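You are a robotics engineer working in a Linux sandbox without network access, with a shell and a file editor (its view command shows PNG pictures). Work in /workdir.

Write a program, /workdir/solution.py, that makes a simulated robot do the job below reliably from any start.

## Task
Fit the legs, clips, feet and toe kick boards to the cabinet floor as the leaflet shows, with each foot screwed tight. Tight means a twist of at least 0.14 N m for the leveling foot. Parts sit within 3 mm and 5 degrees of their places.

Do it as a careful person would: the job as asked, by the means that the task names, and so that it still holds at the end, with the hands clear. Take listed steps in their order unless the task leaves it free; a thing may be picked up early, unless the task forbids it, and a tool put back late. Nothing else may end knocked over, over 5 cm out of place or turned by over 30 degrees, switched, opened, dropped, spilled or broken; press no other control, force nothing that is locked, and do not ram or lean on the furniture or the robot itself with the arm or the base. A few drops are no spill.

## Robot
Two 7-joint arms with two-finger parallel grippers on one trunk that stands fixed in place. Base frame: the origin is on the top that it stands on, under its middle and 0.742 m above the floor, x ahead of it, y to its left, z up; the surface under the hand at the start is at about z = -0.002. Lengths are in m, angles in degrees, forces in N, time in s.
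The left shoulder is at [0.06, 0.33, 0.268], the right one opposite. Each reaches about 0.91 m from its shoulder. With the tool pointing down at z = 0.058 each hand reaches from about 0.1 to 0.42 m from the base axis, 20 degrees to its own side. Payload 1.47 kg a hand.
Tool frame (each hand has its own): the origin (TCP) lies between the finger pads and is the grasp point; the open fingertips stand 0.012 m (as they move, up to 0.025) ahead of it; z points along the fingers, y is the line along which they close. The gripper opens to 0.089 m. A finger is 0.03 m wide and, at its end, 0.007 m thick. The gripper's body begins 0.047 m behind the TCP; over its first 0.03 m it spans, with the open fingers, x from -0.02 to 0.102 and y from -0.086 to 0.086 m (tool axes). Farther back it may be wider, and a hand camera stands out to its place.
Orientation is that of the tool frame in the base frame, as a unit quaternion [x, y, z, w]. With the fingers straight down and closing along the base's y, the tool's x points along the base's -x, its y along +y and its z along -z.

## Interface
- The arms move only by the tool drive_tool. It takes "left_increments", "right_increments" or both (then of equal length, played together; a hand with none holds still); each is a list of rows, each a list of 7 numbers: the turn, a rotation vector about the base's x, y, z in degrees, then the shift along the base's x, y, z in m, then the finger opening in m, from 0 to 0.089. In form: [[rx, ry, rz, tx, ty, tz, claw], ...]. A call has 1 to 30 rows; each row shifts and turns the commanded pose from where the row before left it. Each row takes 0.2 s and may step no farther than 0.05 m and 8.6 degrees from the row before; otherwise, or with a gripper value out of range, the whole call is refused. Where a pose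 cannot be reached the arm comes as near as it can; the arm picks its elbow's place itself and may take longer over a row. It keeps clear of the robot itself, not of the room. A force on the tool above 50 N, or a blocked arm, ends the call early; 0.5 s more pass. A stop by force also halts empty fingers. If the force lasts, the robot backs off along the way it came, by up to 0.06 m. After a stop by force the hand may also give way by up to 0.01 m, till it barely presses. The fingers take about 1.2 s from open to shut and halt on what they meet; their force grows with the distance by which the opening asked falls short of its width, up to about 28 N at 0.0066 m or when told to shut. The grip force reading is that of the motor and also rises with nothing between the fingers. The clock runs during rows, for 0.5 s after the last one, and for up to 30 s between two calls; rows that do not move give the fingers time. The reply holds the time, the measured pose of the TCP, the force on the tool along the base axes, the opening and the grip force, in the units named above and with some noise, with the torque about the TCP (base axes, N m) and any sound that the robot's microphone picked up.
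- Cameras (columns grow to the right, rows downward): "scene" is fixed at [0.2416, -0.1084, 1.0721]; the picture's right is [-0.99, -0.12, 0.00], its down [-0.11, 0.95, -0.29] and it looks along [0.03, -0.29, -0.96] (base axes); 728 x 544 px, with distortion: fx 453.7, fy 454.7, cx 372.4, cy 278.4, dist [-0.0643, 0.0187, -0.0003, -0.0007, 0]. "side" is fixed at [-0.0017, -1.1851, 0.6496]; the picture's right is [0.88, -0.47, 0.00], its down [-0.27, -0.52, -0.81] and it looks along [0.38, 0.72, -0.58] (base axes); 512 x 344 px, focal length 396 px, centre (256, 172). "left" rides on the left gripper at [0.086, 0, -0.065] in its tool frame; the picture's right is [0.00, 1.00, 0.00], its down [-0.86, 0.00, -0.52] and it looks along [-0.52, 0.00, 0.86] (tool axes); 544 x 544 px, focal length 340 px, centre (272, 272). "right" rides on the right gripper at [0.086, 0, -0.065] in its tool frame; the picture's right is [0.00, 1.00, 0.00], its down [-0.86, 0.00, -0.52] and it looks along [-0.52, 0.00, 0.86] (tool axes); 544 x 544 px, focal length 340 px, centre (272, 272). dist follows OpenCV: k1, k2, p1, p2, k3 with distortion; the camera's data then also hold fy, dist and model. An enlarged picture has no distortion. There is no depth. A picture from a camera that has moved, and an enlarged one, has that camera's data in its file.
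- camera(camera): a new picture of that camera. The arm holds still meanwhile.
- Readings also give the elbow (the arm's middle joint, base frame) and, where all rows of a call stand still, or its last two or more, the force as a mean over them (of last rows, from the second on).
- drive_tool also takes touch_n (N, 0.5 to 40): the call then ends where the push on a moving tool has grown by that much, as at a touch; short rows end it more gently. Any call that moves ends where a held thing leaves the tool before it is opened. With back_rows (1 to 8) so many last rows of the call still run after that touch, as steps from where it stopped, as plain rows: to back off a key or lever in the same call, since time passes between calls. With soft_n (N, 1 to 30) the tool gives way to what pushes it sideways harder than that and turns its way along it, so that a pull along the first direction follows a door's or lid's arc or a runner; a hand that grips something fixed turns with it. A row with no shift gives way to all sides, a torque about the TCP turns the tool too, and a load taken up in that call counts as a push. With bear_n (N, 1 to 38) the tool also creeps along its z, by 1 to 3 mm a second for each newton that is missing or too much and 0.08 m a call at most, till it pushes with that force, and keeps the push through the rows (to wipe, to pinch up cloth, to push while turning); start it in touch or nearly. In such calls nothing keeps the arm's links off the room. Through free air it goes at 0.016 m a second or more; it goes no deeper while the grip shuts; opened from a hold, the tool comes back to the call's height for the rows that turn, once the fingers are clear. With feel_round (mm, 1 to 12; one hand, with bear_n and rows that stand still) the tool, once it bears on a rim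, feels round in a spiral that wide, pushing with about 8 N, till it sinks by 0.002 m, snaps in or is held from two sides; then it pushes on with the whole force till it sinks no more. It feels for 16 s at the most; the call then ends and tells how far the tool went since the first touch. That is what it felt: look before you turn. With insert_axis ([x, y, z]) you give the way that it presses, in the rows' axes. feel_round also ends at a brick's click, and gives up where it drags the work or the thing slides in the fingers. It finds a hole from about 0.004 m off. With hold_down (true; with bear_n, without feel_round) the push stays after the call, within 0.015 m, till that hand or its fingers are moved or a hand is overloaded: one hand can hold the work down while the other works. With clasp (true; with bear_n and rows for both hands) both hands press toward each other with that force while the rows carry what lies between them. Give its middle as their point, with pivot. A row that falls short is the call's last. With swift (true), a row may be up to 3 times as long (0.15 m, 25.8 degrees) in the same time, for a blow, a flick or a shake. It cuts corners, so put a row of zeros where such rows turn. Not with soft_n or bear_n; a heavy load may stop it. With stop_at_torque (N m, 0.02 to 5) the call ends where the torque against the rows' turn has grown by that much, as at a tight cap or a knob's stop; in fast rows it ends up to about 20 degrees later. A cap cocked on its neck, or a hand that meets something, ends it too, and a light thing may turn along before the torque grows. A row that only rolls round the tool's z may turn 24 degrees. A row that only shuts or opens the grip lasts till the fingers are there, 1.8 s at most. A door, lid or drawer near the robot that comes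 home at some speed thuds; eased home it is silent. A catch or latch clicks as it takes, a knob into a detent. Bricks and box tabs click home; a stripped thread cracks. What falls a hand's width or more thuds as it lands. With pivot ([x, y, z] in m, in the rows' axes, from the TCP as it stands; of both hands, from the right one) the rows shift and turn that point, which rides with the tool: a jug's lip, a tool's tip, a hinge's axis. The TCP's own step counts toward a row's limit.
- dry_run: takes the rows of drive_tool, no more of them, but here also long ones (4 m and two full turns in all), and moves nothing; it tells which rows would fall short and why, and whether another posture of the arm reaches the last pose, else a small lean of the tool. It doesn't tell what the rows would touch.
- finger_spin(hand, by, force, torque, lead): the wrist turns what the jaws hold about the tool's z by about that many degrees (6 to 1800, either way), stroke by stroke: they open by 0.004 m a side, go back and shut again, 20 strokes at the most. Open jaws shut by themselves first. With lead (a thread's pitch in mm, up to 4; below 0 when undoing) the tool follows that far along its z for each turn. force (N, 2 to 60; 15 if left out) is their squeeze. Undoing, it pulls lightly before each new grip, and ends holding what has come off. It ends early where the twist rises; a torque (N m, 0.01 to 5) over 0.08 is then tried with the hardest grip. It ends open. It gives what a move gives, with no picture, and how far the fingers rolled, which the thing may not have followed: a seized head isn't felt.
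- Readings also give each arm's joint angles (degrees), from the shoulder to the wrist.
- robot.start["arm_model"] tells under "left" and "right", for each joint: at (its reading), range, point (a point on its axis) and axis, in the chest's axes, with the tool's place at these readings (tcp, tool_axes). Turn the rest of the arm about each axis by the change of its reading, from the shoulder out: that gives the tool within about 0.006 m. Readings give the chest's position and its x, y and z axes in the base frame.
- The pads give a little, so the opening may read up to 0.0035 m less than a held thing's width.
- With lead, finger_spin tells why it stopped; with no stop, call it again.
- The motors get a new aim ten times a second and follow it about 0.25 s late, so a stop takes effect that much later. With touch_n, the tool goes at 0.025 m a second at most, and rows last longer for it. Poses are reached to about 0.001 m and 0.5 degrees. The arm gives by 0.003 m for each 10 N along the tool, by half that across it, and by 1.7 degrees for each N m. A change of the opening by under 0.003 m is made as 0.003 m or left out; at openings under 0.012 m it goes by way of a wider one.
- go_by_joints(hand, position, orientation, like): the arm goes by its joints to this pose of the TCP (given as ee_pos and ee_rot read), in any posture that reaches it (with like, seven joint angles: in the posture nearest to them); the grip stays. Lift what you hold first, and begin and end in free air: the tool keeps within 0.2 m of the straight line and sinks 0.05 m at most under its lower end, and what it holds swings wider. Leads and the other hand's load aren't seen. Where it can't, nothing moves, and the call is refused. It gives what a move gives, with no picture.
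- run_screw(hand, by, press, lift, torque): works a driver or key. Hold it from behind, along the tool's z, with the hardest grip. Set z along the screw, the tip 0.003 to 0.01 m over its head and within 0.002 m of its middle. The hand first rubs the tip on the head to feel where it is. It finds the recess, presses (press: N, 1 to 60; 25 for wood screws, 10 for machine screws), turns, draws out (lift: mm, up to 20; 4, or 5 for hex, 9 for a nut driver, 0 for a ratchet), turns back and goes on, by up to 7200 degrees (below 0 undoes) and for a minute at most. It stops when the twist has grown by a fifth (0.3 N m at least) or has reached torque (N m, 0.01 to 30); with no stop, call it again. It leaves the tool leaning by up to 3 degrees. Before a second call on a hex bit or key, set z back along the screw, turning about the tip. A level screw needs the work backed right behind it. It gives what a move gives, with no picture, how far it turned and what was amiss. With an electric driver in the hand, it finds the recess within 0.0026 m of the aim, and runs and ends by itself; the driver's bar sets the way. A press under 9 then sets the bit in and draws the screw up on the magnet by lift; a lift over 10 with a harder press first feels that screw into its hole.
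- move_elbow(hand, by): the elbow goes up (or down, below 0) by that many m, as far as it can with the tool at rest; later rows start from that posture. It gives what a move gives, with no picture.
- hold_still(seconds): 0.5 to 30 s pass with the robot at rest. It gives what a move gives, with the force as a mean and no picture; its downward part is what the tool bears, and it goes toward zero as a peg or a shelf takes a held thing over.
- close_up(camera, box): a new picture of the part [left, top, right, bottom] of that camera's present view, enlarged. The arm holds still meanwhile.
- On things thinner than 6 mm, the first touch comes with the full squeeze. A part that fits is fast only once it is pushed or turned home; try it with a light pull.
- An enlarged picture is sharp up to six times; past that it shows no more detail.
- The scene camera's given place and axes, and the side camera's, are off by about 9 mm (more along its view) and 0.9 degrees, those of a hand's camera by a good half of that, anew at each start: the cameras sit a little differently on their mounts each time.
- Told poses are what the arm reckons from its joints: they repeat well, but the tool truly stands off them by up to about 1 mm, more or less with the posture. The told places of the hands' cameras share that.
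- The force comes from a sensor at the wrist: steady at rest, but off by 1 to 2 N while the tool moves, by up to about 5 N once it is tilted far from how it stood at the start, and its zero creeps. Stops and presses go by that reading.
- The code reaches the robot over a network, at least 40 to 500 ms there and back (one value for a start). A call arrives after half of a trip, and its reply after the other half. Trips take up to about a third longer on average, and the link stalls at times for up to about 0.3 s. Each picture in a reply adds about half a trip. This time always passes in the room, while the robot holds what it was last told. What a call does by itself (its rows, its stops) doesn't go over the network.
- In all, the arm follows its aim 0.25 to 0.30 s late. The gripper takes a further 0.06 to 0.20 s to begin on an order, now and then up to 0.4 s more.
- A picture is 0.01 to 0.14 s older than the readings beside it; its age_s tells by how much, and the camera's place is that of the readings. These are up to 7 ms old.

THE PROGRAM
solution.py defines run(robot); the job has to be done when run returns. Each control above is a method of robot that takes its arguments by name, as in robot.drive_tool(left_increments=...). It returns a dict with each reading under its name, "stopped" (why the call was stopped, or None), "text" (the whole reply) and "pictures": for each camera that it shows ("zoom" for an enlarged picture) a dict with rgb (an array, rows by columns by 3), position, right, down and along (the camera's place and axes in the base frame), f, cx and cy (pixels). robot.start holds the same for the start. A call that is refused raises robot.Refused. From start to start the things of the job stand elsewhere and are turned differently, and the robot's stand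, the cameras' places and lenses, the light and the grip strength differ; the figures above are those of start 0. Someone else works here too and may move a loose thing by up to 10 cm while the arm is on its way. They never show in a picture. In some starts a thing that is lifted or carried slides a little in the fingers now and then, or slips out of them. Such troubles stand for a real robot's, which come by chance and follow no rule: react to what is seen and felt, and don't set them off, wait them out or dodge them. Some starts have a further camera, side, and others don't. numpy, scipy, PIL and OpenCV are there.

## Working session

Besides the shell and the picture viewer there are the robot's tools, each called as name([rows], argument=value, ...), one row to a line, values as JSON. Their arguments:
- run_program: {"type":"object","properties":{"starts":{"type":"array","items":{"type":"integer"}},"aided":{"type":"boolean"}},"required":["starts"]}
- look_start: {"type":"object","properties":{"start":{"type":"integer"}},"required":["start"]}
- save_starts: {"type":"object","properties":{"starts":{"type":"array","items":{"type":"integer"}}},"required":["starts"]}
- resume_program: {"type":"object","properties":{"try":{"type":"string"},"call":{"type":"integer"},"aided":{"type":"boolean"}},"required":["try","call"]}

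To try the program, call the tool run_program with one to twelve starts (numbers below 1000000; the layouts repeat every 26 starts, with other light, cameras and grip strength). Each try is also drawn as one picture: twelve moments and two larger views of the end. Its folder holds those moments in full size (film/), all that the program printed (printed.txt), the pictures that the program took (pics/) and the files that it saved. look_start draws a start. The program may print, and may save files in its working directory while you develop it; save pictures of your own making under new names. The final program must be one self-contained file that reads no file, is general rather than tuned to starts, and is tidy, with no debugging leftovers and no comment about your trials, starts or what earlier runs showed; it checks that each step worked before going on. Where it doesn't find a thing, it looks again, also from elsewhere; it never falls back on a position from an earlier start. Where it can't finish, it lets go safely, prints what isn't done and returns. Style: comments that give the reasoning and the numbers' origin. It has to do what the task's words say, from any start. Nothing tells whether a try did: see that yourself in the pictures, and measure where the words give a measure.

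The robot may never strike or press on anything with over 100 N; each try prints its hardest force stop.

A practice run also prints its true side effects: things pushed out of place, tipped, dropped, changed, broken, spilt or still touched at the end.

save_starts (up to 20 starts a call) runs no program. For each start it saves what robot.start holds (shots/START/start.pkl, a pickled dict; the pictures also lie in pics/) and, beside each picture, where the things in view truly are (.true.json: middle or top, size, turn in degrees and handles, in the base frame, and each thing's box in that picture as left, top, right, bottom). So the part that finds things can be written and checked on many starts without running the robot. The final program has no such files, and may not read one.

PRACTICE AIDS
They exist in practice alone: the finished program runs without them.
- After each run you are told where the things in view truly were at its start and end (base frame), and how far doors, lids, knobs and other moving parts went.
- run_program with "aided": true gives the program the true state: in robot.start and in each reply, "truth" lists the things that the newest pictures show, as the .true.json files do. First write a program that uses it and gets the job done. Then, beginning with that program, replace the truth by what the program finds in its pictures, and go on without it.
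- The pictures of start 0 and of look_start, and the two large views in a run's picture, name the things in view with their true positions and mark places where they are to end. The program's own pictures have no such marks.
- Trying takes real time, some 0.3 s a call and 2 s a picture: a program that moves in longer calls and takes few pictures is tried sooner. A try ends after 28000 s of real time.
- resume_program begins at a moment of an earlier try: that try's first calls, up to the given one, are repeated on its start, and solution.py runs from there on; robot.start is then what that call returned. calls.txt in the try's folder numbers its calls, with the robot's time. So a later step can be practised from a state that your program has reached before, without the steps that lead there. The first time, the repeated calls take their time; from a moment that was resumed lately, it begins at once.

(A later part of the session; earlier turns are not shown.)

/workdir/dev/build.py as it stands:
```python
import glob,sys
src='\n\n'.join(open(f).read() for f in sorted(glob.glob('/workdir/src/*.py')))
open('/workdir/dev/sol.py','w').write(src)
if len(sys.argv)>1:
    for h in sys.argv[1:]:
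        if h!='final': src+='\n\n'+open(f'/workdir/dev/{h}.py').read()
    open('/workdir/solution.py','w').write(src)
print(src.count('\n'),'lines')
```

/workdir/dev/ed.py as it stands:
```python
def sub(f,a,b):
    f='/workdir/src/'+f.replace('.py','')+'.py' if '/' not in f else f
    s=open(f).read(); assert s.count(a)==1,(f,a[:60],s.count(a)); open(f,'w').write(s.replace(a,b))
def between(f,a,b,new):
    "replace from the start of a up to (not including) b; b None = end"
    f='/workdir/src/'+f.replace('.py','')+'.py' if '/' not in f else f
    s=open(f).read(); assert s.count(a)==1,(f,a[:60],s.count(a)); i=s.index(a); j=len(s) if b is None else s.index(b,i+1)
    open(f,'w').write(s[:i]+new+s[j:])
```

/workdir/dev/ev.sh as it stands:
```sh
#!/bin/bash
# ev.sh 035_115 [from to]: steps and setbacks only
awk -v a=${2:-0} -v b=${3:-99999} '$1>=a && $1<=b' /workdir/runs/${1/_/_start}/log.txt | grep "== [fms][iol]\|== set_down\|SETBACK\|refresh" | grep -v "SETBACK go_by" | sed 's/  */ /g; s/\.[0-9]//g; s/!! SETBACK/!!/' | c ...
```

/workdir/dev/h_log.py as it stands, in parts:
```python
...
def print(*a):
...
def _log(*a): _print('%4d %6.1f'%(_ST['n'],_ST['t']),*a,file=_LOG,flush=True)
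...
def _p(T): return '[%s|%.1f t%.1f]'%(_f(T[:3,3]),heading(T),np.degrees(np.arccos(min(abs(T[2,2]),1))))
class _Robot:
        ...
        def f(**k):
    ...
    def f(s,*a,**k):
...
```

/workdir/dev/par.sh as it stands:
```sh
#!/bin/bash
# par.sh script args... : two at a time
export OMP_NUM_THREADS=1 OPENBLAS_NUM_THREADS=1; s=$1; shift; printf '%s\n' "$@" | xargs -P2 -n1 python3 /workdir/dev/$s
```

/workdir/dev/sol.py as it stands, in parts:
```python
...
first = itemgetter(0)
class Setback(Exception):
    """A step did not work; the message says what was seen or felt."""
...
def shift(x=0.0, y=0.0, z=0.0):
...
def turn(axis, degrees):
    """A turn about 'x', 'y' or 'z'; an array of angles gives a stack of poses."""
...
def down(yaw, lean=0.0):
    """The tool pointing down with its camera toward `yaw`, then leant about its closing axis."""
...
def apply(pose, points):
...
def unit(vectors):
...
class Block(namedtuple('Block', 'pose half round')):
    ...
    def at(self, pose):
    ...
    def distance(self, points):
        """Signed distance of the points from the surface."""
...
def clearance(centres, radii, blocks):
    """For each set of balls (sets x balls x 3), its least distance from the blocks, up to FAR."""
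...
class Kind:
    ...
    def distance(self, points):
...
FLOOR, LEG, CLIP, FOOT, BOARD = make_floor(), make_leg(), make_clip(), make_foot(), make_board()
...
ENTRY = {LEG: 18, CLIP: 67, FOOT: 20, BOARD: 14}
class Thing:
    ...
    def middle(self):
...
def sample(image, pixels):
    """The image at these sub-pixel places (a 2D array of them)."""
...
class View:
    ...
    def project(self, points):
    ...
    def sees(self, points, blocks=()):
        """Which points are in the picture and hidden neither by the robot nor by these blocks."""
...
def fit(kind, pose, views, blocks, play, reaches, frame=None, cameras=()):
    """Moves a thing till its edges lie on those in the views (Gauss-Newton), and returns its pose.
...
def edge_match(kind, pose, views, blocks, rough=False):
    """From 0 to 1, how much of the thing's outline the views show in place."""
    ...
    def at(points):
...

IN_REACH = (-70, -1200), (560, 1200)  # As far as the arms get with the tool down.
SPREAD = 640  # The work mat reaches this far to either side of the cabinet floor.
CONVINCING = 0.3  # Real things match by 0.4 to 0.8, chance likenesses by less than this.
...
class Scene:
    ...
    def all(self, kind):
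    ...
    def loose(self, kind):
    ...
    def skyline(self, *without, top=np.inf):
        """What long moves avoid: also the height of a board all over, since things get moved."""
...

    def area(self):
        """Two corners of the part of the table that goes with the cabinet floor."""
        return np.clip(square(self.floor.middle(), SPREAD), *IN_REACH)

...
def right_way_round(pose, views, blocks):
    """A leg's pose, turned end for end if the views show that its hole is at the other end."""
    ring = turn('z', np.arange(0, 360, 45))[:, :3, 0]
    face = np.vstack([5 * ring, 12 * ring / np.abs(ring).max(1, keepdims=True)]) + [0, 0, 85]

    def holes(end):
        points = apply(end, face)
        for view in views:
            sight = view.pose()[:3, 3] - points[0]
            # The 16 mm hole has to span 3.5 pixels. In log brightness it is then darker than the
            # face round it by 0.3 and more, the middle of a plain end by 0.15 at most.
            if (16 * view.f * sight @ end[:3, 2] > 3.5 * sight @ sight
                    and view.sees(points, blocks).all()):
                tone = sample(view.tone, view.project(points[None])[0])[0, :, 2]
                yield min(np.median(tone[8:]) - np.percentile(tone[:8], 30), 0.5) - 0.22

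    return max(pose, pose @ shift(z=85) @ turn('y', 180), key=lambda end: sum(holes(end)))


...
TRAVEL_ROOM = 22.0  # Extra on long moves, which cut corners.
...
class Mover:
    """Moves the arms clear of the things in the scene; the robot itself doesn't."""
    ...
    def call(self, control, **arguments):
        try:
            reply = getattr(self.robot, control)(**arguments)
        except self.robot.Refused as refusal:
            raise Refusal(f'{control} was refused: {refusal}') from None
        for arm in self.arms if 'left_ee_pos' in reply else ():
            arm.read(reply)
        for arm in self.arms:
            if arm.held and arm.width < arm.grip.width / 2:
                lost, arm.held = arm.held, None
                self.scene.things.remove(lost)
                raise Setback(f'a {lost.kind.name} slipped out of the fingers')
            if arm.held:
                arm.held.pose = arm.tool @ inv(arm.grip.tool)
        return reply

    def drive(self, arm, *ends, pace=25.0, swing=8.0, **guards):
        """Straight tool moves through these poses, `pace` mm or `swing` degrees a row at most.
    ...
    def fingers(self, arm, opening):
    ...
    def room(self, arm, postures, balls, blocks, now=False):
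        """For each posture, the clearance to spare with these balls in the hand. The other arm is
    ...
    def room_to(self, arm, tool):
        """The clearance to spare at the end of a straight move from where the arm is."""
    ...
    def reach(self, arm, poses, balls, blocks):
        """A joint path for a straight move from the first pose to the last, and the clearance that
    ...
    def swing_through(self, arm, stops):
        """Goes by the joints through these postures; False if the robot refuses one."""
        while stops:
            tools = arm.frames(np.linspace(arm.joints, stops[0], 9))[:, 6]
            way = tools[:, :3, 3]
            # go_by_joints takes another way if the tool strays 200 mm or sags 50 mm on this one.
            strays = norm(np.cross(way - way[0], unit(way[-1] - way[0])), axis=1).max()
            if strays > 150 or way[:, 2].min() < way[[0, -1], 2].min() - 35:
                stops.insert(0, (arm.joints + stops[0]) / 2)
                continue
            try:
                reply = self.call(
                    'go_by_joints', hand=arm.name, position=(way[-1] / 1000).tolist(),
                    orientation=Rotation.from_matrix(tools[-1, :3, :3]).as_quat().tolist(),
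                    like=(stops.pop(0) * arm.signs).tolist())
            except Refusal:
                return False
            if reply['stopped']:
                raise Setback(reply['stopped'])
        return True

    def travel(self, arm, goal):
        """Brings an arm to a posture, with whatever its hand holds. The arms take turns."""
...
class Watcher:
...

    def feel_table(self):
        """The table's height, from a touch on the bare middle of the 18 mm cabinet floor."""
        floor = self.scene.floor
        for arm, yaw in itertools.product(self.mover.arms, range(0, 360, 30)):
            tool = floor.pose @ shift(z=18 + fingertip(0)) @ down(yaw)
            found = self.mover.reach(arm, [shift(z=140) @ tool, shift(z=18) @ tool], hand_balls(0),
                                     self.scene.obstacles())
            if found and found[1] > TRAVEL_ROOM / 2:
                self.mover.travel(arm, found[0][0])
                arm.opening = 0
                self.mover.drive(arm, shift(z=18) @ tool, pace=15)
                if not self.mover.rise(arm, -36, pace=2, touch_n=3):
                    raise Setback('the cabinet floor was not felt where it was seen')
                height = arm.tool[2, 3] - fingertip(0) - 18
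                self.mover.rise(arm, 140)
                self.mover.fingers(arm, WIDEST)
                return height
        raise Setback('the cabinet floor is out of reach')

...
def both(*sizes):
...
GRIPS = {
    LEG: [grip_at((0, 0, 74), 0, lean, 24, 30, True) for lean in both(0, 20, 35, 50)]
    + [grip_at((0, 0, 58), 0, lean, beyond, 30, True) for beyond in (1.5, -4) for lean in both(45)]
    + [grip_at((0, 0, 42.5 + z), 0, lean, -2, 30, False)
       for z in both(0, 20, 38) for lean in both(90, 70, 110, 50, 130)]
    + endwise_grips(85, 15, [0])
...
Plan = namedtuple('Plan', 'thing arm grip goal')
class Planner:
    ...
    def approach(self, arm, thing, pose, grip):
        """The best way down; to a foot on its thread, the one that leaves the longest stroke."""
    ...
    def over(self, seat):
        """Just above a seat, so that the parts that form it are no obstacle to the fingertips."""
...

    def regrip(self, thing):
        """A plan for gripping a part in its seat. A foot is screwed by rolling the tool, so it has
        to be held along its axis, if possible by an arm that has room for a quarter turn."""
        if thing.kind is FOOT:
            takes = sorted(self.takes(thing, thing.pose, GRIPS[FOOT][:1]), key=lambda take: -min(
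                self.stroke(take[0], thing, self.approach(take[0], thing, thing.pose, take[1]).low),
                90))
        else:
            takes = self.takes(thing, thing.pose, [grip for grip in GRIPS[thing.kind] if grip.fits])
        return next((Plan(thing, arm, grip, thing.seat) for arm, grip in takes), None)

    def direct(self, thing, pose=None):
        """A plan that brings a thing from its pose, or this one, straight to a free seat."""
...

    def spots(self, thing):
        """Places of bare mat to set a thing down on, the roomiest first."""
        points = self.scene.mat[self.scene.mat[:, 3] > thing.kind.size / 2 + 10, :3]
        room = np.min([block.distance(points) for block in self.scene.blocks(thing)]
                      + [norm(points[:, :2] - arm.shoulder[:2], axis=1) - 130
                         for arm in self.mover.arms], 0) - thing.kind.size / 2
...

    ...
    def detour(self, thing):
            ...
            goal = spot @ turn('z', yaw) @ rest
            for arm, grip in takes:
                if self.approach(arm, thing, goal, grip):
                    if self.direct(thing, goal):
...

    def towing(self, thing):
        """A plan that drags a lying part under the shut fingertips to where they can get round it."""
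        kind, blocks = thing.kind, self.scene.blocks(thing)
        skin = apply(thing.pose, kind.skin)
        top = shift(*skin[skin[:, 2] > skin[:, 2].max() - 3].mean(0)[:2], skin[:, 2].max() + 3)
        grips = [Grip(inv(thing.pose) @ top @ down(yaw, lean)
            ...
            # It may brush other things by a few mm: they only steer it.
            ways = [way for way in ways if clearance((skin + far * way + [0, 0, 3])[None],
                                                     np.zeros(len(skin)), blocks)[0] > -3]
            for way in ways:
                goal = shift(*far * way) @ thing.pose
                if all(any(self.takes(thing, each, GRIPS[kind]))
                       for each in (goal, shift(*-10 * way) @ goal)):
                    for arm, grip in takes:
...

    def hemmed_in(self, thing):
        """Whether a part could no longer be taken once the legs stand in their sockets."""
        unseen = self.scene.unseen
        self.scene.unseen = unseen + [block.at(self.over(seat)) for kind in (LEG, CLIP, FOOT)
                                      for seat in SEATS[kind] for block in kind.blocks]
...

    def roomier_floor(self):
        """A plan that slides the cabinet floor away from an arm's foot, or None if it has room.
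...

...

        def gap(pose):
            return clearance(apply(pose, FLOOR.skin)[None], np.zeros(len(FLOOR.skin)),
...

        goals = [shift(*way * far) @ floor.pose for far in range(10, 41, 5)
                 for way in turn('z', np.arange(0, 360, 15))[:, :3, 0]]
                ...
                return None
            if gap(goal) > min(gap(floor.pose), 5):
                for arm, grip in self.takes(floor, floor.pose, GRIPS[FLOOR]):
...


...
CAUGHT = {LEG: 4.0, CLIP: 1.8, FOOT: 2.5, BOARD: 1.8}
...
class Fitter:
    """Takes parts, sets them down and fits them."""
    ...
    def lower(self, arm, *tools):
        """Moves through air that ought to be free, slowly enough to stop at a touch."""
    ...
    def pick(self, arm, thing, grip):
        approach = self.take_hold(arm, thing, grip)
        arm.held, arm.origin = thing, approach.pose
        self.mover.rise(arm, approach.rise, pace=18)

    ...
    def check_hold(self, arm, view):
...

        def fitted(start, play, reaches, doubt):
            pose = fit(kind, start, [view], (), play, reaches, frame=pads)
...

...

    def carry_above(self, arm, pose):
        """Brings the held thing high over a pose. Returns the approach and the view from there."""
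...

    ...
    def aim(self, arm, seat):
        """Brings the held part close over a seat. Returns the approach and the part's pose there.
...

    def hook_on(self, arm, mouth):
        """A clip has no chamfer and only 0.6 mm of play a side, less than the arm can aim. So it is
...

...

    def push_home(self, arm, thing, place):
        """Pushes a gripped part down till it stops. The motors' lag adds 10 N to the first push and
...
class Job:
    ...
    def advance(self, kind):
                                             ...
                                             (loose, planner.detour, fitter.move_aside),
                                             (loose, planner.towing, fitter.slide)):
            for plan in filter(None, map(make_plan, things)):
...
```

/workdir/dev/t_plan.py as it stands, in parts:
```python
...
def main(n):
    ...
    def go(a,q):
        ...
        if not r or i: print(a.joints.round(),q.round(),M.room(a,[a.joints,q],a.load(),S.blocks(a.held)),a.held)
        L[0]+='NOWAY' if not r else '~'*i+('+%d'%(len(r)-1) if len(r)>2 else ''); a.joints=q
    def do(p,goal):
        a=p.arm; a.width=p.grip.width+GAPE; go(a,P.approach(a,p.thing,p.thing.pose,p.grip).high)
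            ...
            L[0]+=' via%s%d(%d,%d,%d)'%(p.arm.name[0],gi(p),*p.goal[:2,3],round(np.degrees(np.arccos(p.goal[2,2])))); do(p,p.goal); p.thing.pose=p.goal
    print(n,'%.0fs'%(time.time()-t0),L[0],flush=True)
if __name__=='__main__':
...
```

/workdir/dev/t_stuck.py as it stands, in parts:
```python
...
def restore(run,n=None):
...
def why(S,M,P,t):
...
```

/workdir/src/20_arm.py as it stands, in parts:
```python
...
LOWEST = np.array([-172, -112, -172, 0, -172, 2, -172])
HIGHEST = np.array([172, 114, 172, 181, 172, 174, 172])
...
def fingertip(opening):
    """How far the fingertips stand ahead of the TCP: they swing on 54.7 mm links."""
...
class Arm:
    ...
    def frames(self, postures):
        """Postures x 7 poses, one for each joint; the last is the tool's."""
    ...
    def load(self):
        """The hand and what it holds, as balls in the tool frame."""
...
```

```bash
cd /workdir && grep -B7 -A2 "did not go in" runs/035_start105/log.txt | cut -c1-200 | head -12; cat > /tmp/h.py <<'E'
import pickle,glob,numpy as np
R=[r for f in glob.glob('/tmp/hold_*.pkl') for r in pickle.load(open(f,'rb'))]
print(len(R))
for name,fn in [('old',lambda i,d:(1,1.05,1.2)[i])]+[('%g+%g cap%g'%(a,b,c),lambda i,d,a=a,b=b,c=c:1 if i==0 else a+b*min(d,c)) for a in (1,1.05) for b in (.02,.03,.04,.05) for c in (15,25)]:
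    out=[]
    for k in 'leg clip foot board'.split():
        E=np.array([max(enumerate(r[3]),key=lambda o:o[1][0]/fn(o[0],o[1][1]))[1][2:] for r in R if r[2]==k])
        out.append('%s %.2f %.2f big%d'%(k,*E.mean(0),((E[:,0]>4)|(E[:,1]>6)).sum()))
    print(name,*out,sep=' | ')
E
python3 /tmp/h.py
```

```text
 201  393.3   confirm cabinet floor True m0.74 step 0.2 -0.0 0.0 -0.0 0.0 -0.0 true-est -0.3 -0.0 -0.5 tilt 0
 201  393.3 == set_in right [390.4 -377.5 33.0|-94.0 t0.0]
 202  395.4    r d4(0.1 -3.5 4.5 -18.8) to5 [385.5 -373.1 135.3|-94.2 t7.7] F 0.4 -0.5 0.0 T0.00 w40.0 
 203  398.7    r d16(-0.2 -0.2 0.7 -15.5) to2 [386.0 -373.0 125.3|-94.2 t8.0] F 0.6 -0.2 1.0 T0.01 w40.0 STOP stopped in row 13 (right hand): the force on the tool change
 204  401.1    r d9(-0.1 5.6 -6.7 -1.2)  [392.0 -378.7 125.7|-94.0 t0.3] F 0.3 0.6 4.0 T-0.01 w40.0 
 205  403.0    r d12(-0.1 -2.0 0.9 -11.7) to8 [392.1 -378.6 125.8|-94.0 t0.0] F 1.0 0.6 0.7 T-0.01 w40.0 STOP stopped in row 6 (right hand): the force on the tool changed
 206  420.1    r d1(0.0 0.0 0.0 0.0) be12 fe4 [396.7 -381.5 125.6|-93.9 t0.5] F -0.8 4.3 9.3 T-0.04 w40.0 
 206  420.1 !! SETBACK a clip did not go in
 207  421.6    r d4(0.0 0.0 0.0 44.7)  [394.7 -383.5 166.0|-94.0 t0.3] F 0.5 -0.5 -0.2 T-0.01 w40.0 
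 207  421.6 == set_down right [239.7 20.5 -6.0|0.0 t0.0]
502
old | leg 1.65 9.86 big10 | clip 1.35 2.62 big2 | foot 1.68 2.43 big4 | board 1.49 0.55 big4
1+0.02 cap15 | leg 1.71 9.86 big10 | clip 1.38 2.66 big2 | foot 1.73 2.42 big3 | board 1.30 0.52 big3
1+0.02 cap25 | leg 1.57 9.70 big9 | clip 1.38 2.66 big2 | foot 1.67 2.17 big2 | board 1.16 0.46 big2
1+0.03 cap15 | leg 1.59 9.85 big10 | clip 1.37 2.65 big2 | foot 1.58 2.17 big3 | board 0.98 0.32 big0
1+0.03 cap25 | leg 1.55 9.70 big9 | clip 1.37 2.65 big2 | foot 1.58 2.17 big3 | board 0.98 0.32 big0
1+0.04 cap15 | leg 1.51 9.69 big9 | clip 1.36 2.66 big2 | foot 1.51 2.15 big2 | board 0.95 0.28 big0
1+0.04 cap25 | leg 1.69 9.74 big10 | clip 1.36 2.66 big2 | foot 1.51 2.15 big2 | board 0.95 0.28 big0
1+0.05 cap15 | leg 1.48 9.69 big9 | clip 1.34 2.67 big2 | foot 1.47 2.16 big3 | board 0.95 0.27 big0
1+0.05 cap25 | leg 1.80 9.81 big11 | clip 1.34 2.67 big2 | foot 1.47 2.16 big3 | board 0.95 0.27 big0
1.05+0.02 cap15 | leg 1.61 9.84 big10 | clip 1.32 2.65 big2 | foot 1.55 2.18 big3 | board 1.12 0.38 big1
1.05+0.02 cap25 | leg 1.46 9.69 big9 | clip 1.32 2.65 big2 | foot 1.55 2.18 big3 | board 1.12 0.38 big1
1.05+0.03 cap15 | leg 1.43 9.68 big9 | clip 1.30 2.64 big2 | foot 1.44 2.20 big2 | board 0.94 0.27 big0
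1.05+0.03 cap25 | leg 1.43 9.68 big9 | clip 1.30 2.64 big2 | foot 1.44 2.20 big2 | board 0.94 0.27 big0
1.05+0.04 cap15 | leg 1.42 9.68 big9 | clip 1.31 2.66 big2 | foot 1.38 2.18 big3 | board 0.92 0.26 big0
1.05+0.04 cap25 | leg 1.42 9.68 big9 | clip 1.31 2.66 big2 | foot 1.38 2.18 big3 | board 0.92 0.26 big0
1.05+0.05 cap15 | leg 1.41 9.68 big9 | clip 1.31 2.66 big2 | foot 1.36 2.15 big3 | board 0.95 0.26 big0
1.05+0.05 cap25 | leg 1.60 9.73 big10 | clip 1.31 2.66 big2 | foot 1.36 2.15 big3 | board 0.95 0.26 big0
```

```bash
cd /workdir && cat > /tmp/h.py <<'E'
import pickle,glob,numpy as np
R=[r for f in glob.glob('/tmp/hold_*.pkl') for r in pickle.load(open(f,'rb'))]
for r in R:
    o=max(enumerate(r[3]),key=lambda o:o[1][0]/(1 if o[0]==0 else 1.05+.04*min(o[1][1],15)))[1]
    if o[2]>4 or o[3]>6: print(r[0][:3]+r[0][9:],r[1],r[2],*[np.round(x,2) for x in r[3]])
E
python3 /tmp/h.py | sed 's/  */ /g'
cat > /tmp/e.py <<'E'
from ed import *
between('60_looking','    def feel_table','            found = self.mover.reach(arm, [shift(z=140)','''    def feel_table(self):
        """The table's height, from a touch on a bare place of the 18 mm cabinet floor."""
        places = (0, 0), (0, 80), (0, -80), (100, 0), (-100, 0)
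        for place, arm, yaw in itertools.product(places, self.mover.arms, range(0, 360, 30)):
            tool = self.scene.floor.pose @ shift(*place, 18 + fingertip(0)) @ down(yaw)
''')
between('50_motion','            # go_by_joints takes another way','                stops.insert','''            # go_by_joints takes another way if the tool strays 200 mm or sags 50 mm on this one,
            # and it carries nothing while a joint turns by much more than half a turn.
            strays = norm(np.cross(way - way[0], unit(way[-1] - way[0])), axis=1).max()
            if (strays > 150 or way[:, 2].min() < way[[0, -1], 2].min() - 35
                    or np.abs(stops[0] - arm.joints).max() > 180):
''')
sub('50_motion','''            if arm.held and arm.width < arm.grip.width / 2:
''','''            if arm.held and (arm.width < arm.grip.width / 2
                             or 'left the tool' in (reply.get('stopped') or '')):
''')
between('80_fitting','        def fitted(start, play','    def carry_above','''        def slid(pose):
            return norm(apply(pose, kind.skin) - apply(before, kind.skin), axis=1).max()

        def fitted(start):
            pose = fit(kind, start, [view], (), (3, 0.3, 3, 0.01, 5, 0.01), (8, 6, 4, 2, 1, 1), pads)
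            # By chance alone, a fit matches some 4% better for each mm that it moves, up to 60%.
            return edge_match(kind, pose, [view], ()) / min(1.05 + 0.04 * slid(pose), 1.65), pose

        kept = fit(kind, before, [view], (), (0.2, 0.2, 0.05, 0.01, 0.01, 0.01), (2, 1, 1), pads)
        options = [fitted(shift(z=-sunk) @ pads @ turn('y', swung) @ inv(pads) @ before)
                   for sunk in (0, 12, 24, 36) for swung in both(0, 15, 30)]
        _, pose = max((edge_match(kind, kept, [view], ()), kept), *options, key=first)
        if edge_match(kind, pose, [view], ()) < CONVINCING:
            raise Setback(f'it is not clear how the {kind.name} lies in the fingers')
        arm.held.pose, arm.grip = pose, arm.grip._replace(tool=inv(pose) @ arm.tool)
        return slid(pose)

''')
sub('80_fitting','''        arm.held, arm.origin = thing, approach.pose
''','''        arm.held, arm.origin, thing.missed = thing, approach.pose, False
''')
between('80_fitting','    def hook_on','    def push_home','''    def catches(self, arm, mouth, **feeling):
        """Whether a light push brings the held part past the mouth of its place."""
        rim = mouth @ arm.grip.tool
        if feeling:
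            self.mover.drive(arm, arm.tool, bear_n=12, insert_axis=[0, 0, -1], **feeling)
        else:
            self.mover.drive(arm, shift(z=-12) @ rim, pace=1, touch_n=8)
        return rim[2, 3] - arm.tool[2, 3] > CAUGHT[arm.held.kind]

    def hook_on(self, arm, mouth):
        """A clip has no chamfer and only 0.6 mm of play a side, less than the arm can aim. So it is
        tilted, and its low corner is hooked over the leg's; the leg is loose and leans along.
        Returns whether that worked with any corner."""
        def tool(corner, out, up, tilt=8):
            return (mouth @ turn('z', corner) @ shift(out, 0, up) @ turn('y', tilt)
                    @ turn('z', -corner) @ arm.grip.tool)

        rooms = sorted((self.mover.room_to(arm, tool(corner, 3.5, 12)), corner)
                       for corner in (45, 135, 225, 315))
        for corner in [corner for room, corner in rooms[::-1] if room >= min(rooms[-1][0], 0)]:
            self.lower(arm, tool(corner, 3.5, 9))
            if not self.mover.drive(arm, tool(corner, 3.5, -6), pace=1, touch_n=2):
                raise Setback('no leg was felt under a clip')
            # So tilted, it touches with its middle 0.4 mm and its corner 3.5 mm below the top.
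            mouth = shift(z=arm.tool[2, 3] - tool(corner, 3.5, -0.4)[2, 3]) @ mouth
            self.mover.drive(arm, tool(corner, 3.5, 0.8), tool(corner, -2.5, 0.8),
                             tool(corner, -2.5, -1.8, tilt=0), pace=1.5, swing=2)
            if self.catches(arm, mouth):
                return True
            # A clip that has begun to bite would take the leg along; the tilt levers it off.
            self.mover.drive(arm, tool(corner, 0, 3), tool(corner, 0, 10), pace=1.5, swing=2)
        return False

    def set_in(self, arm, place):
        """Starts the held part into its place, and feels that it has caught."""
        kind = arm.held.kind
        mouth = place @ shift(z=ENTRY[kind])
        if kind is CLIP:
            caught = self.hook_on(arm, mouth)
        else:
            # A board's lower edge passes the eyes with 2 mm to spare, so it comes from outside.
            way = [shift(0, -4, 26), shift(0, -4, 8)] * (kind is BOARD) + [shift(z=5)]
            self.lower(arm, *[mouth @ step @ arm.grip.tool for step in way])
            caught = self.catches(arm, mouth) or self.catches(arm, mouth, feel_round=4)
        if not caught:
            raise Setback(f'a {kind.name} did not go in')

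''')
between('45_scene','    ring = turn(','    return max(pose, pose @ shift(z=85)','''    grid = np.mgrid[-4:5:4, -12:13:2, 85:86].reshape(3, -1).T

    def holes(end):
        for view in views:
            sight = apply(inv(end), view.pose()[:3, 3])[0] - [0, 0, 85]
            # Three lines across the end face, square to the line of sight.
            points = apply(end @ turn('z', 90 * (abs(sight[1]) > abs(sight[0]))), grid)
            # The 16 mm hole has to span 4 pixels. In log brightness it is then darker than the
            # face on both sides by 0.15 and more, any place on a plain end by 0.11 at most.
            if 16 * view.f * sight[2] > 4 * sight @ sight and view.sees(points, blocks).all():
                tone = sample(view.tone, view.project(points.reshape(3, -1, 3))[0])[..., 2].mean(0)
                tone -= np.linspace(tone[:3].mean(), tone[-3:].mean(), len(tone))
                yield min(min(tone[:3].max(), tone[-3:].max()) - tone[3:-3].min(), 0.3) - 0.12

''')
sub('45_scene','IN_REACH = (-70, -1200)','IN_REACH = (-160, -1200)')
E
PYTHONPATH=dev python3 /tmp/e.py; python3 dev/build.py; cat dev/t_hole.py; cat dev/vt.py | head -60
```

```text
035123 332 clip [ 0.51 0.36 1.85 179.66] [ 0.53 1.35 1.84 179.53] [ 0.53 1.19 1.81 179.6 ]
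035123 334 clip [ 0.61 0.43 1.44 179.66] [ 0.65 1.74 1.39 179.4 ] [ 0.65 1.74 1.39 179.4 ]
02914 215 leg [3.200e-01 1.400e-01 1.450e+00 1.799e+02] [ 0.39 1.46 0.54 179.63] [ 0.41 15.6 6.92 167.24]
02914 217 leg [2.2000e-01 1.3000e-01 2.0100e+00 1.7938e+02] [ 0.39 1.57 0.79 179.47] [ 0.4 15.34 7.2 167.97]
02911 192 leg [2.6000e-01 9.0000e-02 1.9900e+00 1.7987e+02] [ 0.29 1.98 1.8 178.47] [ 0.38 20.32 18.87 179.61]
02911 195 leg [3.2000e-01 1.4000e-01 2.3500e+00 1.7987e+02] [ 0.32 0.65 1.93 179.61] [ 0.37 9.11 5.66 172.89]
02911 197 leg [3.9000e-01 1.2000e-01 2.0600e+00 1.7815e+02] [ 0.4 1.22 1.49 177.38] [ 0.42 8.05 5.05 172.02]
02917 593 foot [0.54 0.22 4.51 2.68] [0.63 3.62 1.89 0.97] [0.64 4.51 1.41 0.28]
02917 595 foot [0.56 0.23 5.05 0.96] [0.6 2.42 3.2 0.1 ] [0.6 2.42 3.2 0.1 ]
035105 270 leg [1.1000e-01 6.0000e-02 2.0260e+01 1.7978e+02] [1.1000e-01 1.3500e+00 2.0680e+01 1.7869e+02] [ 0.41 22.64 4.15 172.26]
035105 273 leg [9.0000e-02 2.0000e-02 2.0300e+01 1.6431e+02] [1.1000e-01 1.6700e+00 2.0910e+01 1.6381e+02] [ 0.41 22.81 4.2 171.86]
035105 290 leg [6.0000e-02 0.0000e+00 1.1500e+01 1.7989e+02] [ 0.31 11.23 3.16 178.34] [ 0.31 11.23 3.16 178.34]
035105 319 leg [6.000e-02 3.000e-02 1.093e+01 1.800e+02] [1.0000e-01 6.6100e+00 1.2380e+01 1.7351e+02] [ 0.25 15.43 7.62 165.63]
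02920 531 foot [2.6000e-01 5.0000e-02 2.1720e+01 1.7789e+02] [ 0.23 5.58 22.73 171.07] [ 0.27 3.16 20.61 176.7 ]
1988 lines
import sys; sys.path.insert(0,'/workdir/dev')
from vt import *
def iv(run,f=lambda r:True):
    V=pickle.load(open(f'/workdir/runs/{run}/views.pkl','rb')); cams={}; i0=next(i for i,r in enumerate(V) if len(r['things'])>1)
    err={r['arm']:r['error'] for r in V[i0:]}
    for i,r in enumerate(V):
        if i<i0:
            if r['arm'] not in err: continue
            r.update(things=V[i0]['things'],error=err[r['arm']],table=V[i0]['table'],home=V[i0]['home'])
        if not f(r) and len(getattr(cams.get(r['arm']),'mats',[]))>2: continue
        pic=dict(r['pic'],rgb=cv2.imdecode(r['png'],1)); c=cams.setdefault(r['arm'],Camera(pic,r['tool'])); c.error=r['error']
        v=View(pic,c,r['balls']); v.rgb=pic['rgb']; v.rec=r
        S=v.S=Scene(); S.unseen=[]; S.table=r['table']; S.things=[Thing(KK[a],p) for a,p,s in r['things']]; S.floor=S.things[0]
        for t,(a,p,s),h in zip(S.things,r['things'],r['home']):
            t.home=h
            if s: t.seat=min(SEATS[t.kind],key=lambda q:norm((S.floor.pose@q)[:2,3]-p[:2,3]))
        v.held=None if r['held'] is None else S.things[r['held']]
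        if f(r): yield v
def dark(v,pose,blocks):
    ring=turn('z',np.arange(0,360,45))[:,:3,0]; rim=ring/np.abs(ring).max(1,keepdims=True)*np.array([12.3,10.5]*4)[:,None]
    P=apply(pose,np.vstack([5*ring,rim])+[0,0,85]); eye=v.pose()[:3,3]; facing=unit(eye-P[0])@pose[:3,2]
    if facing<.2 or not v.sees(P,blocks).all(): return None
    g=sample(v.tone,v.project(P[None])[0])[0,:,2]
    return facing,16*facing*v.f/norm(eye-P[0]),np.median(g[8:])-np.sort(g[:8])[2]
if __name__=='__main__':
    R=[]
    for v in iv(sys.argv[1],lambda r:not any(s and a=='foot' for a,p,s in r['things']) and r['n']<330):
        for t in v.S.all(LEG):
            for e,p in enumerate((t.pose,t.pose@shift(z=85)@turn('y',180))):
                d=dark(v,p,v.S.blocks(t))
                if d: R.append((sys.argv[1],v.rec['n'],e,round(p[2,2],1),t is v.held,*t.middle()[:2].round(),*d))
    pickle.dump(R,open(f'/tmp/hole_{sys.argv[1]}.pkl','wb'))
import sys,pickle,time,glob; sys.path.insert(0,'/workdir/dev')
from sol import *
import sol
np.set_printoptions(precision=2,suppress=True,linewidth=170)
KN={'floor':FLOOR,'leg':LEG,'clip':CLIP,'foot':FOOT,'board':BOARD,'holder':HOLDER,'stand':STAND,'leaflet':LEAFLET}
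def tpose(t):
    k=KN.get(t['name'].split()[-1])
    if k is None: return None,None
    T=shift(*1000*np.array(t['centre']))@turn('z',t['yaw']-(90 if k is CLIP else 0))@shift(*-k.middle)
    return k,T
def robot_balls(v):
    B=[]
    for a in (Arm('right',-1),Arm('left',1)):
        c,r=a.shells(a.frames(v['joints'][a.name])); h=hand_balls(v['width'][a.name])
        B+=[np.c_[c[0],r],np.c_[apply(v['tool'][a.name],h[:,:3]),h[:,3]]]
    return np.vstack(B)
def load(n):
    f=glob.glob(f'/workdir/runs/01[01]_start{n}/survey.pkl')[0]; V,t0=pickle.load(open(f,'rb')); cams={}; views=[]; truth={}
    for v in V:
        if v['arm'] not in cams: cams[v['arm']]=Camera(v['pic'],v['tool'][v['arm']])
        w=View(v['pic'],cams[v['arm']],robot_balls(v)); w.rgb=v['pic']['rgb']; w.raw=v; views.append(w)
        for t in v['truth']: truth[t['name'],tuple(np.round(t['centre'],2))]=t
    return views,cams,list(truth.values())
def draw(view,things,blocks=(),sc=2,crop=None,size=None):
    im=cv2.resize(view.rgb[...,::-1].copy(),None,fx=sc,fy=sc,interpolation=cv2.INTER_CUBIC)
    for t in things:
        P,_=view.outline(t.kind,t.pose,[b for o in things if o is not t for b in o.blocks()]+list(blocks))
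        for p in (view.project(P)[0] if len(P) else ()): cv2.circle(im,tuple(int(x*16) for x in (p+.5)*sc-.5),16,(0,0,255),-1,cv2.LINE_AA,4)
    if crop is not None:
        p,d=view.project(np.array(crop)); r=int(size*view.f/d*sc/2)
        im=cv2.getRectSubPix(im,(2*r,2*r),tuple(map(float,p*sc)))
    return im
def sheet(ims,cols,px,name='/workdir/v/a.jpg'):
    ims=[cv2.resize(i,(px,px),interpolation=cv2.INTER_AREA) for i in ims]; ims+=[ims[0]*0]*(-len(ims)%cols)
    cv2.imwrite(name,np.vstack([np.hstack(ims[i:i+cols]) for i in range(0,len(ims),cols)]))
AREA=((-70,-950),(560,560))
KK={k.name:k for k in KN.values()}
def ld(n):
    views,cams,truth=load(n)
    th,err=pickle.load(open(f'/tmp/fit{n}.pkl','rb'))
    for k,c in cams.items(): c.error=err[k]
    [v.mark_robot() for v in views]
    S=Scene(); S.unseen=[]; S.things=[Thing(KK[a],p) for a,p in th]; S.floor=S.things[0]; S.table=S.floor.pose[2,3]
    return views,S,truth
_MC={}
def rv(run,ns=None):
    "views of a logged run: dict n -> View with .rec, .S (scene), .held"
    V=pickle.load(open(glob.glob(f'/workdir/runs/{run}/views.pkl')[0],'rb')); cams={}; out={}
    for i,r in enumerate(V):
        if ns is not None and r['n'] not in ns and i>3 and r['arm'] in cams and len(cams[r['arm']].mats)>2 : continue
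        pic=dict(r['pic'],rgb=cv2.imdecode(r['png'],1))
        if r['arm'] not in cams: cams[r['arm']]=Camera(pic,r['tool'])
        c=cams[r['arm']]; c.error=r['error']
        v=View(pic,c,r['balls']); v.rgb=pic['rgb']; v.rec=r
        S=v.S=Scene(); S.unseen=[]; S.table=r['table']; S.things=[Thing(KK[a],p) for a,p,s in r['things']]; S.floor=S.things[0] if S.things else None
        v.held=None
        if r['held'] is not None: v.held=S.things[r['held']]; v.held.pose=r['tool']@r['hold']
        out[r['n']]=v
    return out
def ldany(n):
```

```bash
cd /workdir && cat > /tmp/e.py <<'E'
from ed import *
sub('/workdir/dev/t_plan.py','''        L[0]+='NOWAY' if not r else '~'*i+('+%d'%(len(r)-1) if len(r)>2 else ''); a.joints=q
''','''        if r and a.held:
            Q=[a.joints]+r; W=a.frames(np.vstack([np.linspace(x,y,12) for x,y in zip(Q,Q[1:])]))[:,6,:3,3]; UP.append(int(W[:,2].max()-W[[0,-1],2].max()))
        L[0]+='NOWAY' if not r else '~'*i+('+%d'%(len(r)-1) if len(r)>2 else ''); a.joints=q
''')
sub('/workdir/dev/t_plan.py',"L=['']","L=['']; UP=[]")
sub('/workdir/dev/t_plan.py',"L[0],flush=True)","L[0] if os.environ.get('V') or 'STUCK' in L[0] or 'NO' in L[0] else '','up',[u for u in UP if u>30],'of',len(UP),flush=True)")
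sub('/workdir/dev/t_plan.py',"from vt import *","from vt import *\nimport os")
E
PYTHONPATH=dev python3 /tmp/e.py; dev/par.sh t_plan.py 0 1 4 8 13 19 21 23
cat > /tmp/e.py <<'E'
from ed import *
between('50_motion','    def route','        room = functools.partial','''    def waypoints(self, arm, goal):
        """Random postures through which the way to `goal` may lead, all with the tool downward:
        some with the hand just above the straight line, and many with it higher up."""
        nodes = arm.joints + self.random.choice([0, 0.5, 1], (240, 1)) * (goal - arm.joints)
        nodes += (self.random.normal([0, -15, 0, -25, 0, 35, 0], [20, 20, 10, 25, 20, 25, 40],
                                     nodes.shape) * self.random.uniform(0.2, 1.2, (240, 1)))
        nodes = list(np.clip(nodes, LOWEST + 10, HIGHEST - 10))
        between = np.linspace(arm.joints, goal, 120)
        tools = arm.frames(between)[:, 6]
        tools[:, :3, 3] = self.random.normal(np.linspace(*tools[[0, -1], :3, 3], 120) + [0, 0, 40],
                                             [70, 70, 25])
        for near, tool in zip(between, tools) if arm.held else ():
            postures = arm.postures(tool)
            nodes += list(postures[np.argsort(norm(postures - near, axis=1))[:1]])
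        return np.array(nodes)[arm.frames(nodes)[:, 6, 2, 2] < -0.5]

    def route(self, arm, goal, straight):
        """The postures to pass on the way to `goal`: none if it may go `straight` and can, else the
        shortest clear chain of waypoints."""
        start, balls = arm.joints, arm.load()
        tools = arm.frames([start, goal])[:, 6]
        lowest = apply(tools, balls[:, :3])[..., 2].min()
        blocks = self.scene.skyline(arm.held, top=lowest - TRAVEL_ROOM)
''')
between('50_motion','        roomy = room(nodes)','        costs[0, 1] = costs','''        nodes = self.waypoints(arm, goal)
        nodes = np.vstack([start, goal, nodes[room(nodes) > min(TRAVEL_ROOM, ends.min() + 10)]])
        # A stop on the way takes as long as 40 degrees of travel. A part is carried low, so that
        # it doesn't bounce far if it slips: each mm of extra height counts as a degree.
        costs = np.abs(nodes[:, None] - nodes).max(2) + 40
        if arm.held:
            costs += np.maximum(arm.frames(nodes)[:, 6, 2, 3] - tools[:, 2, 3].max(), 0)
''')
E
PYTHONPATH=dev python3 /tmp/e.py; python3 dev/build.py; dev/par.sh t_plan.py 0 1 4 8 13 19 21 23
```

```text
0 16s  up [45, 45, 145] of 14
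1 16s  up [251, 76] of 15
8 14s  up [35, 77] of 14
4 17s  up [46, 131, 69, 129] of 14
13 25s  up [269, 48, 419, 33, 198] of 15
19 24s  up [344, 106, 501, 98, 197] of 15
21 16s  up [151, 106, 56, 100, 342] of 14
23 21s  up [44, 201, 369, 470] of 15
2002 lines
1 19s  up [76] of 15
0 20s  up [45, 41] of 14
8 17s  up [35, 77] of 14
4 20s  up [46] of 14
13 27s  up [] of 15
19 28s  up [39, 52] of 15
21 20s  up [56] of 14
23 25s  up [44, 49] of 15
```

```bash
cd /workdir && cat > /tmp/e.py <<'E'
from ed import *
sub('45_scene','''    def area(self):
''','''    def gap(self, thing, pose):
        """How far a thing at this pose would be from all others."""
        skin = apply(pose, thing.kind.skin)
        return clearance(skin[None], np.zeros(len(skin)), self.blocks(thing))[0]

    @contextlib.contextmanager
    def supposing(self, things):
        """Lets these stand for all the things there are, to think ahead."""
        real, self.things = self.things, things
        yield
        self.things = real

    def area(self):
''')
between('70_grips','    def spots(self','    def towing','''    def places(self, thing, rests):
        """Poses on bare mat to set a thing down in, the roomiest and nearest first."""
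        scene = self.scene
        points = scene.mat[scene.mat[:, 3] > 50, :3]
        room = np.min([block.distance(points) for block in scene.blocks(thing)]
                      + [norm(points[:, :2] - arm.shoulder[:2], axis=1) - 130
                         for arm in self.mover.arms], 0)
        away = sum(norm(points - each.middle(), axis=1) for each in (thing, scene.floor))
        spots = []
        for i in np.argsort(away / 10 - np.minimum(room, thing.kind.size / 2 + 70)):
            if len(spots) < 12 and room[i] > 50 and all(norm(points[i] - at) > 70 for at in spots):
                spots.append(points[i])
        goals = (shift(*spot) @ turn('z', yaw) @ rest
                 for rest, spot, yaw in itertools.product(rests, spots, range(0, 360, 45)))
        return (goal for goal in goals if scene.gap(thing, goal) > 25)

    def resting_place(self, arm):
        """Where to put a held thing down: as it lay before, on bare mat or else where it lay."""
        thing = arm.held
        rest = max(thing.kind.layings, key=lambda rest: rest[2, :3] @ arm.origin[2, :3])
        return next((goal for goal in self.places(thing, [rest])
                     if self.approach(arm, thing, goal, arm.grip)), arm.origin)

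    def detour(self, thing, suits=lambda goal: True):
        """A plan that sets a thing down where it can be fitted from, or at least more upright."""
        takes = list(itertools.islice(self.takes(thing, thing.pose, GRIPS[thing.kind]), 6))
        fallback = None
        for goal in filter(suits, self.places(thing, thing.kind.layings)) if takes else ():
            for arm, grip in takes:
                if self.approach(arm, thing, goal, grip):
                    if self.direct(thing, goal):
                        return Plan(thing, arm, grip, goal)
                    if goal[2, 2] > thing.pose[2, 2] + 0.3:
                        fallback = fallback or Plan(thing, arm, grip, goal)
                    break
        return fallback

    def clearing(self, thing):
        """A plan that moves another loose part away, if that keeps the hand from this one."""
        def far_off(other, pose):
            return min(block.at(pose).distance(thing.middle()) for block in other.kind.blocks) > 150

        for other in (other for kind in SEATS for other in self.scene.loose(kind)):
            if other is not thing and not far_off(other, other.pose):
                with self.scene.supposing([each for each in self.scene.things if each is not other]):
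                    helps = self.can_take(thing, thing.pose) or self.towing(thing)
                plan = helps and self.detour(other, functools.partial(far_off, other))
                if plan:
                    return plan
        return None

''')
sub('70_grips','''    def regrip(self''','''    def can_take(self, thing, pose):
        return any(self.takes(thing, pose, GRIPS[thing.kind]))

    def regrip(self''')
sub('70_grips','''        kind, blocks = thing.kind, self.scene.blocks(thing)
        skin = apply(thing.pose, kind.skin)
''','''        skin = apply(thing.pose, thing.kind.skin)
''')
between('70_grips','            ways = [way for way in ways if clearance','                    for arm, grip in takes:\n                        if all(','''            ways = [way for way in ways
                    if self.scene.gap(thing, shift(*far * way[:2], 3) @ thing.pose) > -3]
            for way in ways:
                goal = shift(*far * way) @ thing.pose
                if self.can_take(thing, goal) and self.can_take(thing, shift(*-10 * way) @ goal):
''')
between('70_grips','        unseen = self.scene.unseen\n','    def roomier_floor','''        fitted = [Thing(kind, self.over(seat)) for kind in (LEG, CLIP, FOOT) for seat in SEATS[kind]]
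        with self.scene.supposing(self.scene.things + fitted):
            return not self.can_take(thing, thing.pose)

''')
between('70_grips','        def gap(pose):','        goals = [shift(*way','')
sub('70_grips','if gap(goal) > min(gap(floor.pose), 5):','if self.scene.gap(floor, goal) > min(self.scene.gap(floor, floor.pose), 5):')
sub('90_job','''(loose, planner.towing, fitter.slide)):''','''(loose, planner.towing, fitter.slide),
                                             (loose, planner.clearing, fitter.move_aside)):''')
E
PYTHONPATH=dev python3 /tmp/e.py
cat > dev/h_drop.py <<'E'
# ---- dev hook: forced drops
_DR=dict(rng=None,n=0,due=False)
_pk=Fitter.pick
def _pick(s,arm,thing,grip):
    if _DR['rng'] is None: _DR['rng']=np.random.default_rng(int(s.mover.robot.start['pictures']['right']['rgb'].sum())+_SEED)
    last=thing.kind is BOARD and not _DR.get('b') and (len(s.scene.loose(BOARD))==1 or _DR['rng'].random()<.5)
    _DR['due']=(last and _BOARD) or (thing.kind is not BOARD and _DR['n']<_MAXD and _DR['rng'].random()<_PD)
    if last: _DR['b']=1
    _pk(s,arm,thing,grip)
Fitter.pick=_pick
_sw=Mover.swing_through
def _swing(s,arm,stops):
    if arm.held and _DR['due']:
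        r=_DR['rng']; _DR['due']=False; _DR['n']+=1; Q=[arm.joints]+stops; u=max(r.uniform(-.2,1),0.01)*len(stops); i=int(u); q=Q[i]+(u-i)*(Q[i+1]-Q[i])
        _sw(s,arm,stops[:i]+[q]); _log('!! SETBACK FORCED DROP',arm.held.kind.name,_p(arm.held.pose))
        d=unit(arm.frames(Q[i+1])[0,6,:3,3]-arm.tool[:3,3])*r.uniform(0,12); w=r.normal(0,1.5,3)
        s.robot.drive_tool(**{arm.name+'_increments':[[*w,*d/1000,min(arm.width+25,89)/1000]]*3})
        s.fingers(arm,0)
    return _sw(s,arm,stops)
Mover.swing_through=_swing
_SEED,_BOARD,_MAXD,_PD=0,True,3,.22
E
python3 dev/build.py h_log h_drop; V=1 dev/par.sh t_plan.py 1 13 19 23; cat dev/t_stuck.py | head -30
```

```text
2124 lines
1 19s  slide[34. -9.] |leg r0 r0 r5 r2 |clip r0 r0 r4 viar11(229,-709,0) r25 |foot r0(r320) r0(r240) r0(r320) r0(r270) |board r0 r0 up [76] of 15
13 24s  |leg r0 r0 r0 r0 |clip r0 r0 r0 r0 |foot r0(r320) r0(r320) r0(r320) viar23(126,-121,51) r2(r320) |board r0 l2 up [] of 15
19 26s  slide[35. 20.] |leg r0 r1 r0 r7 |clip r0 r0 r0 viar66(119,-682,0) r2 |foot r0(r320) r0(r240) r0(r220) r0(r320) |board r0+2 r26 up [39] of 15
23 22s  slide[10.  3.] |leg r1 r0 r0 r0 |clip r0 r0 r1 r2 |foot r0(r320) r0(r300) r4(r200) viar5(89,-646,0) r0(r320) |board r0 r6 up [44, 43] of 15
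import sys; sys.path.insert(0,'/workdir/dev')
from t_plan import *
def restore(run,n=None):
    S,M,P=setup(run); V=pickle.load(open(f'/workdir/runs/{run}/views.pkl','rb')); r=V[-1] if n is None else next(v for v in V if v['n']>=n)
    S.things=[Thing(KK[a],p) for a,p,s in r['things']]; S.floor=S.things[0]
    for t,(a,p,s),h in zip(S.things,r['things'],r['home']):
        t.home=h
        if s: t.seat=min(SEATS[t.kind],key=lambda q:norm((S.floor.pose@q)[:2,3]-p[:2,3]))
    return S,M,P
def why(S,M,P,t):
    k=t.kind; R=[]
    for i,g in enumerate(GRIPS[k]):
        for sp in np.arange(0,360,360/k.spins):
            T=t.pose@turn('z',sp)@g.tool; b=g.balls(); c=apply(T[None],b[:,:3])
            if abs(T[2,1])>.14 or T[2,2]>-.5: continue
            a1=clearance(c,b[:,3],COLUMNS)[0]-SELF_ROOM; a2=clearance(c,b[:,3],S.obstacles(t))[0]-HAND_ROOM
            o=min((o for o in S.things if o is not t),key=lambda o:clearance(c,b[:,3],o.blocks())[0])
            rr=[max(M.room(a,p,b,S.obstacles(t))) if len(p:=a.postures(T)) else -99 for a in M.arms] if min(a1,a2)>-15 else [-99,-99]
            R.append((max(rr),i,sp,a1,a2,rr,o.kind.name))
    for r in sorted(R,reverse=True)[:6]: g=GRIPS[k][r[1]]; print('g%d spin %d col %.1f blocks %.1f'%r[1:5],r[6],np.round(r[5],1),'fits',g.fits,'w',g.width,g.tool[:3,3],g.tool[:3,2])
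    print([(a.name,[i for i,q in enumerate(GRIPS[k]) if q is g]) for a,g in P.takes(t,t.pose,GRIPS[k])])
    print([s[:2,3].tolist() for s in itertools.islice(P.spots(t),14)]); print(P.direct(t) is not None,P.detour(t) is not None)
if __name__=='__main__':
    S,M,P=restore(sys.argv[1],int(sys.argv[4]) if len(sys.argv)>4 else None); x,y=map(int,sys.argv[2:4])
    why(S,M,P,min(S.things[1:],key=lambda t:norm(t.middle()[:2]-[x,y])))
```

```bash
cd /workdir && cat > /tmp/e.py <<'E'
from ed import *
between('/workdir/dev/t_stuck.py','    print([s[:2,3].tolist()','if __name__','''    for f in P.direct,P.detour,P.towing,P.clearing:
        t0=time.time(); p=f(t); print(f.__name__,'%.0fs'%(time.time()-t0),p and (p.thing.kind.name,p.arm.name,p.goal[:3,3],p.goal[2,:3]))
''')
E
PYTHONPATH=dev python3 /tmp/e.py; dev/ev.sh 035_154 | tail -n 9 | head -n 4; python3 - <<'E'
import sys; sys.path.insert(0,'/workdir/dev')
from t_stuck import *
S,M,P=restore('035_start154'); t=S.loose(FOOT)[0]; print(t.middle()); why(S,M,P,t)
E
```

```text
[ 355.25 -587.49    4.92]
g18 spin 0 col 48.0 blocks -13.3 board [-13.3 -99. ] fits False w 43.8 [-10.19   0.    46.26] [ 0.78 -0.   -0.63]
g32 spin 180 col 48.0 blocks -13.5 foot [-13.5 -99. ] fits False w 43.8 [10.19  0.   46.26] [-0.78 -0.   -0.63]
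g38 spin 180 col 48.0 blocks -22.5 board [-99 -99] fits False w 43.8 [19.95  0.   30.9 ] [-0.97  0.    0.26]
g37 spin 0 col 48.0 blocks -15.5 board [-99 -99] fits False w 43.8 [-16.32  -0.    17.38] [0.97 0.   0.26]
g36 spin 180 col 48.0 blocks -24.5 board [-99 -99] fits False w 43.8 [18.78  0.   36.  ] [-1. -0. -0.]
g35 spin 0 col 48.0 blocks -23.4 board [-99 -99] fits False w 43.8 [-18.78  -0.    22.  ] [ 1. -0. -0.]
[]
direct 0s None
detour 0s None
towing 7s None
clearing 3s ('board', 'right', array([ 220.  , -874.65,   -6.27]), array([0., 0., 1.]))bash: dev/ev.sh: Permission denied
```

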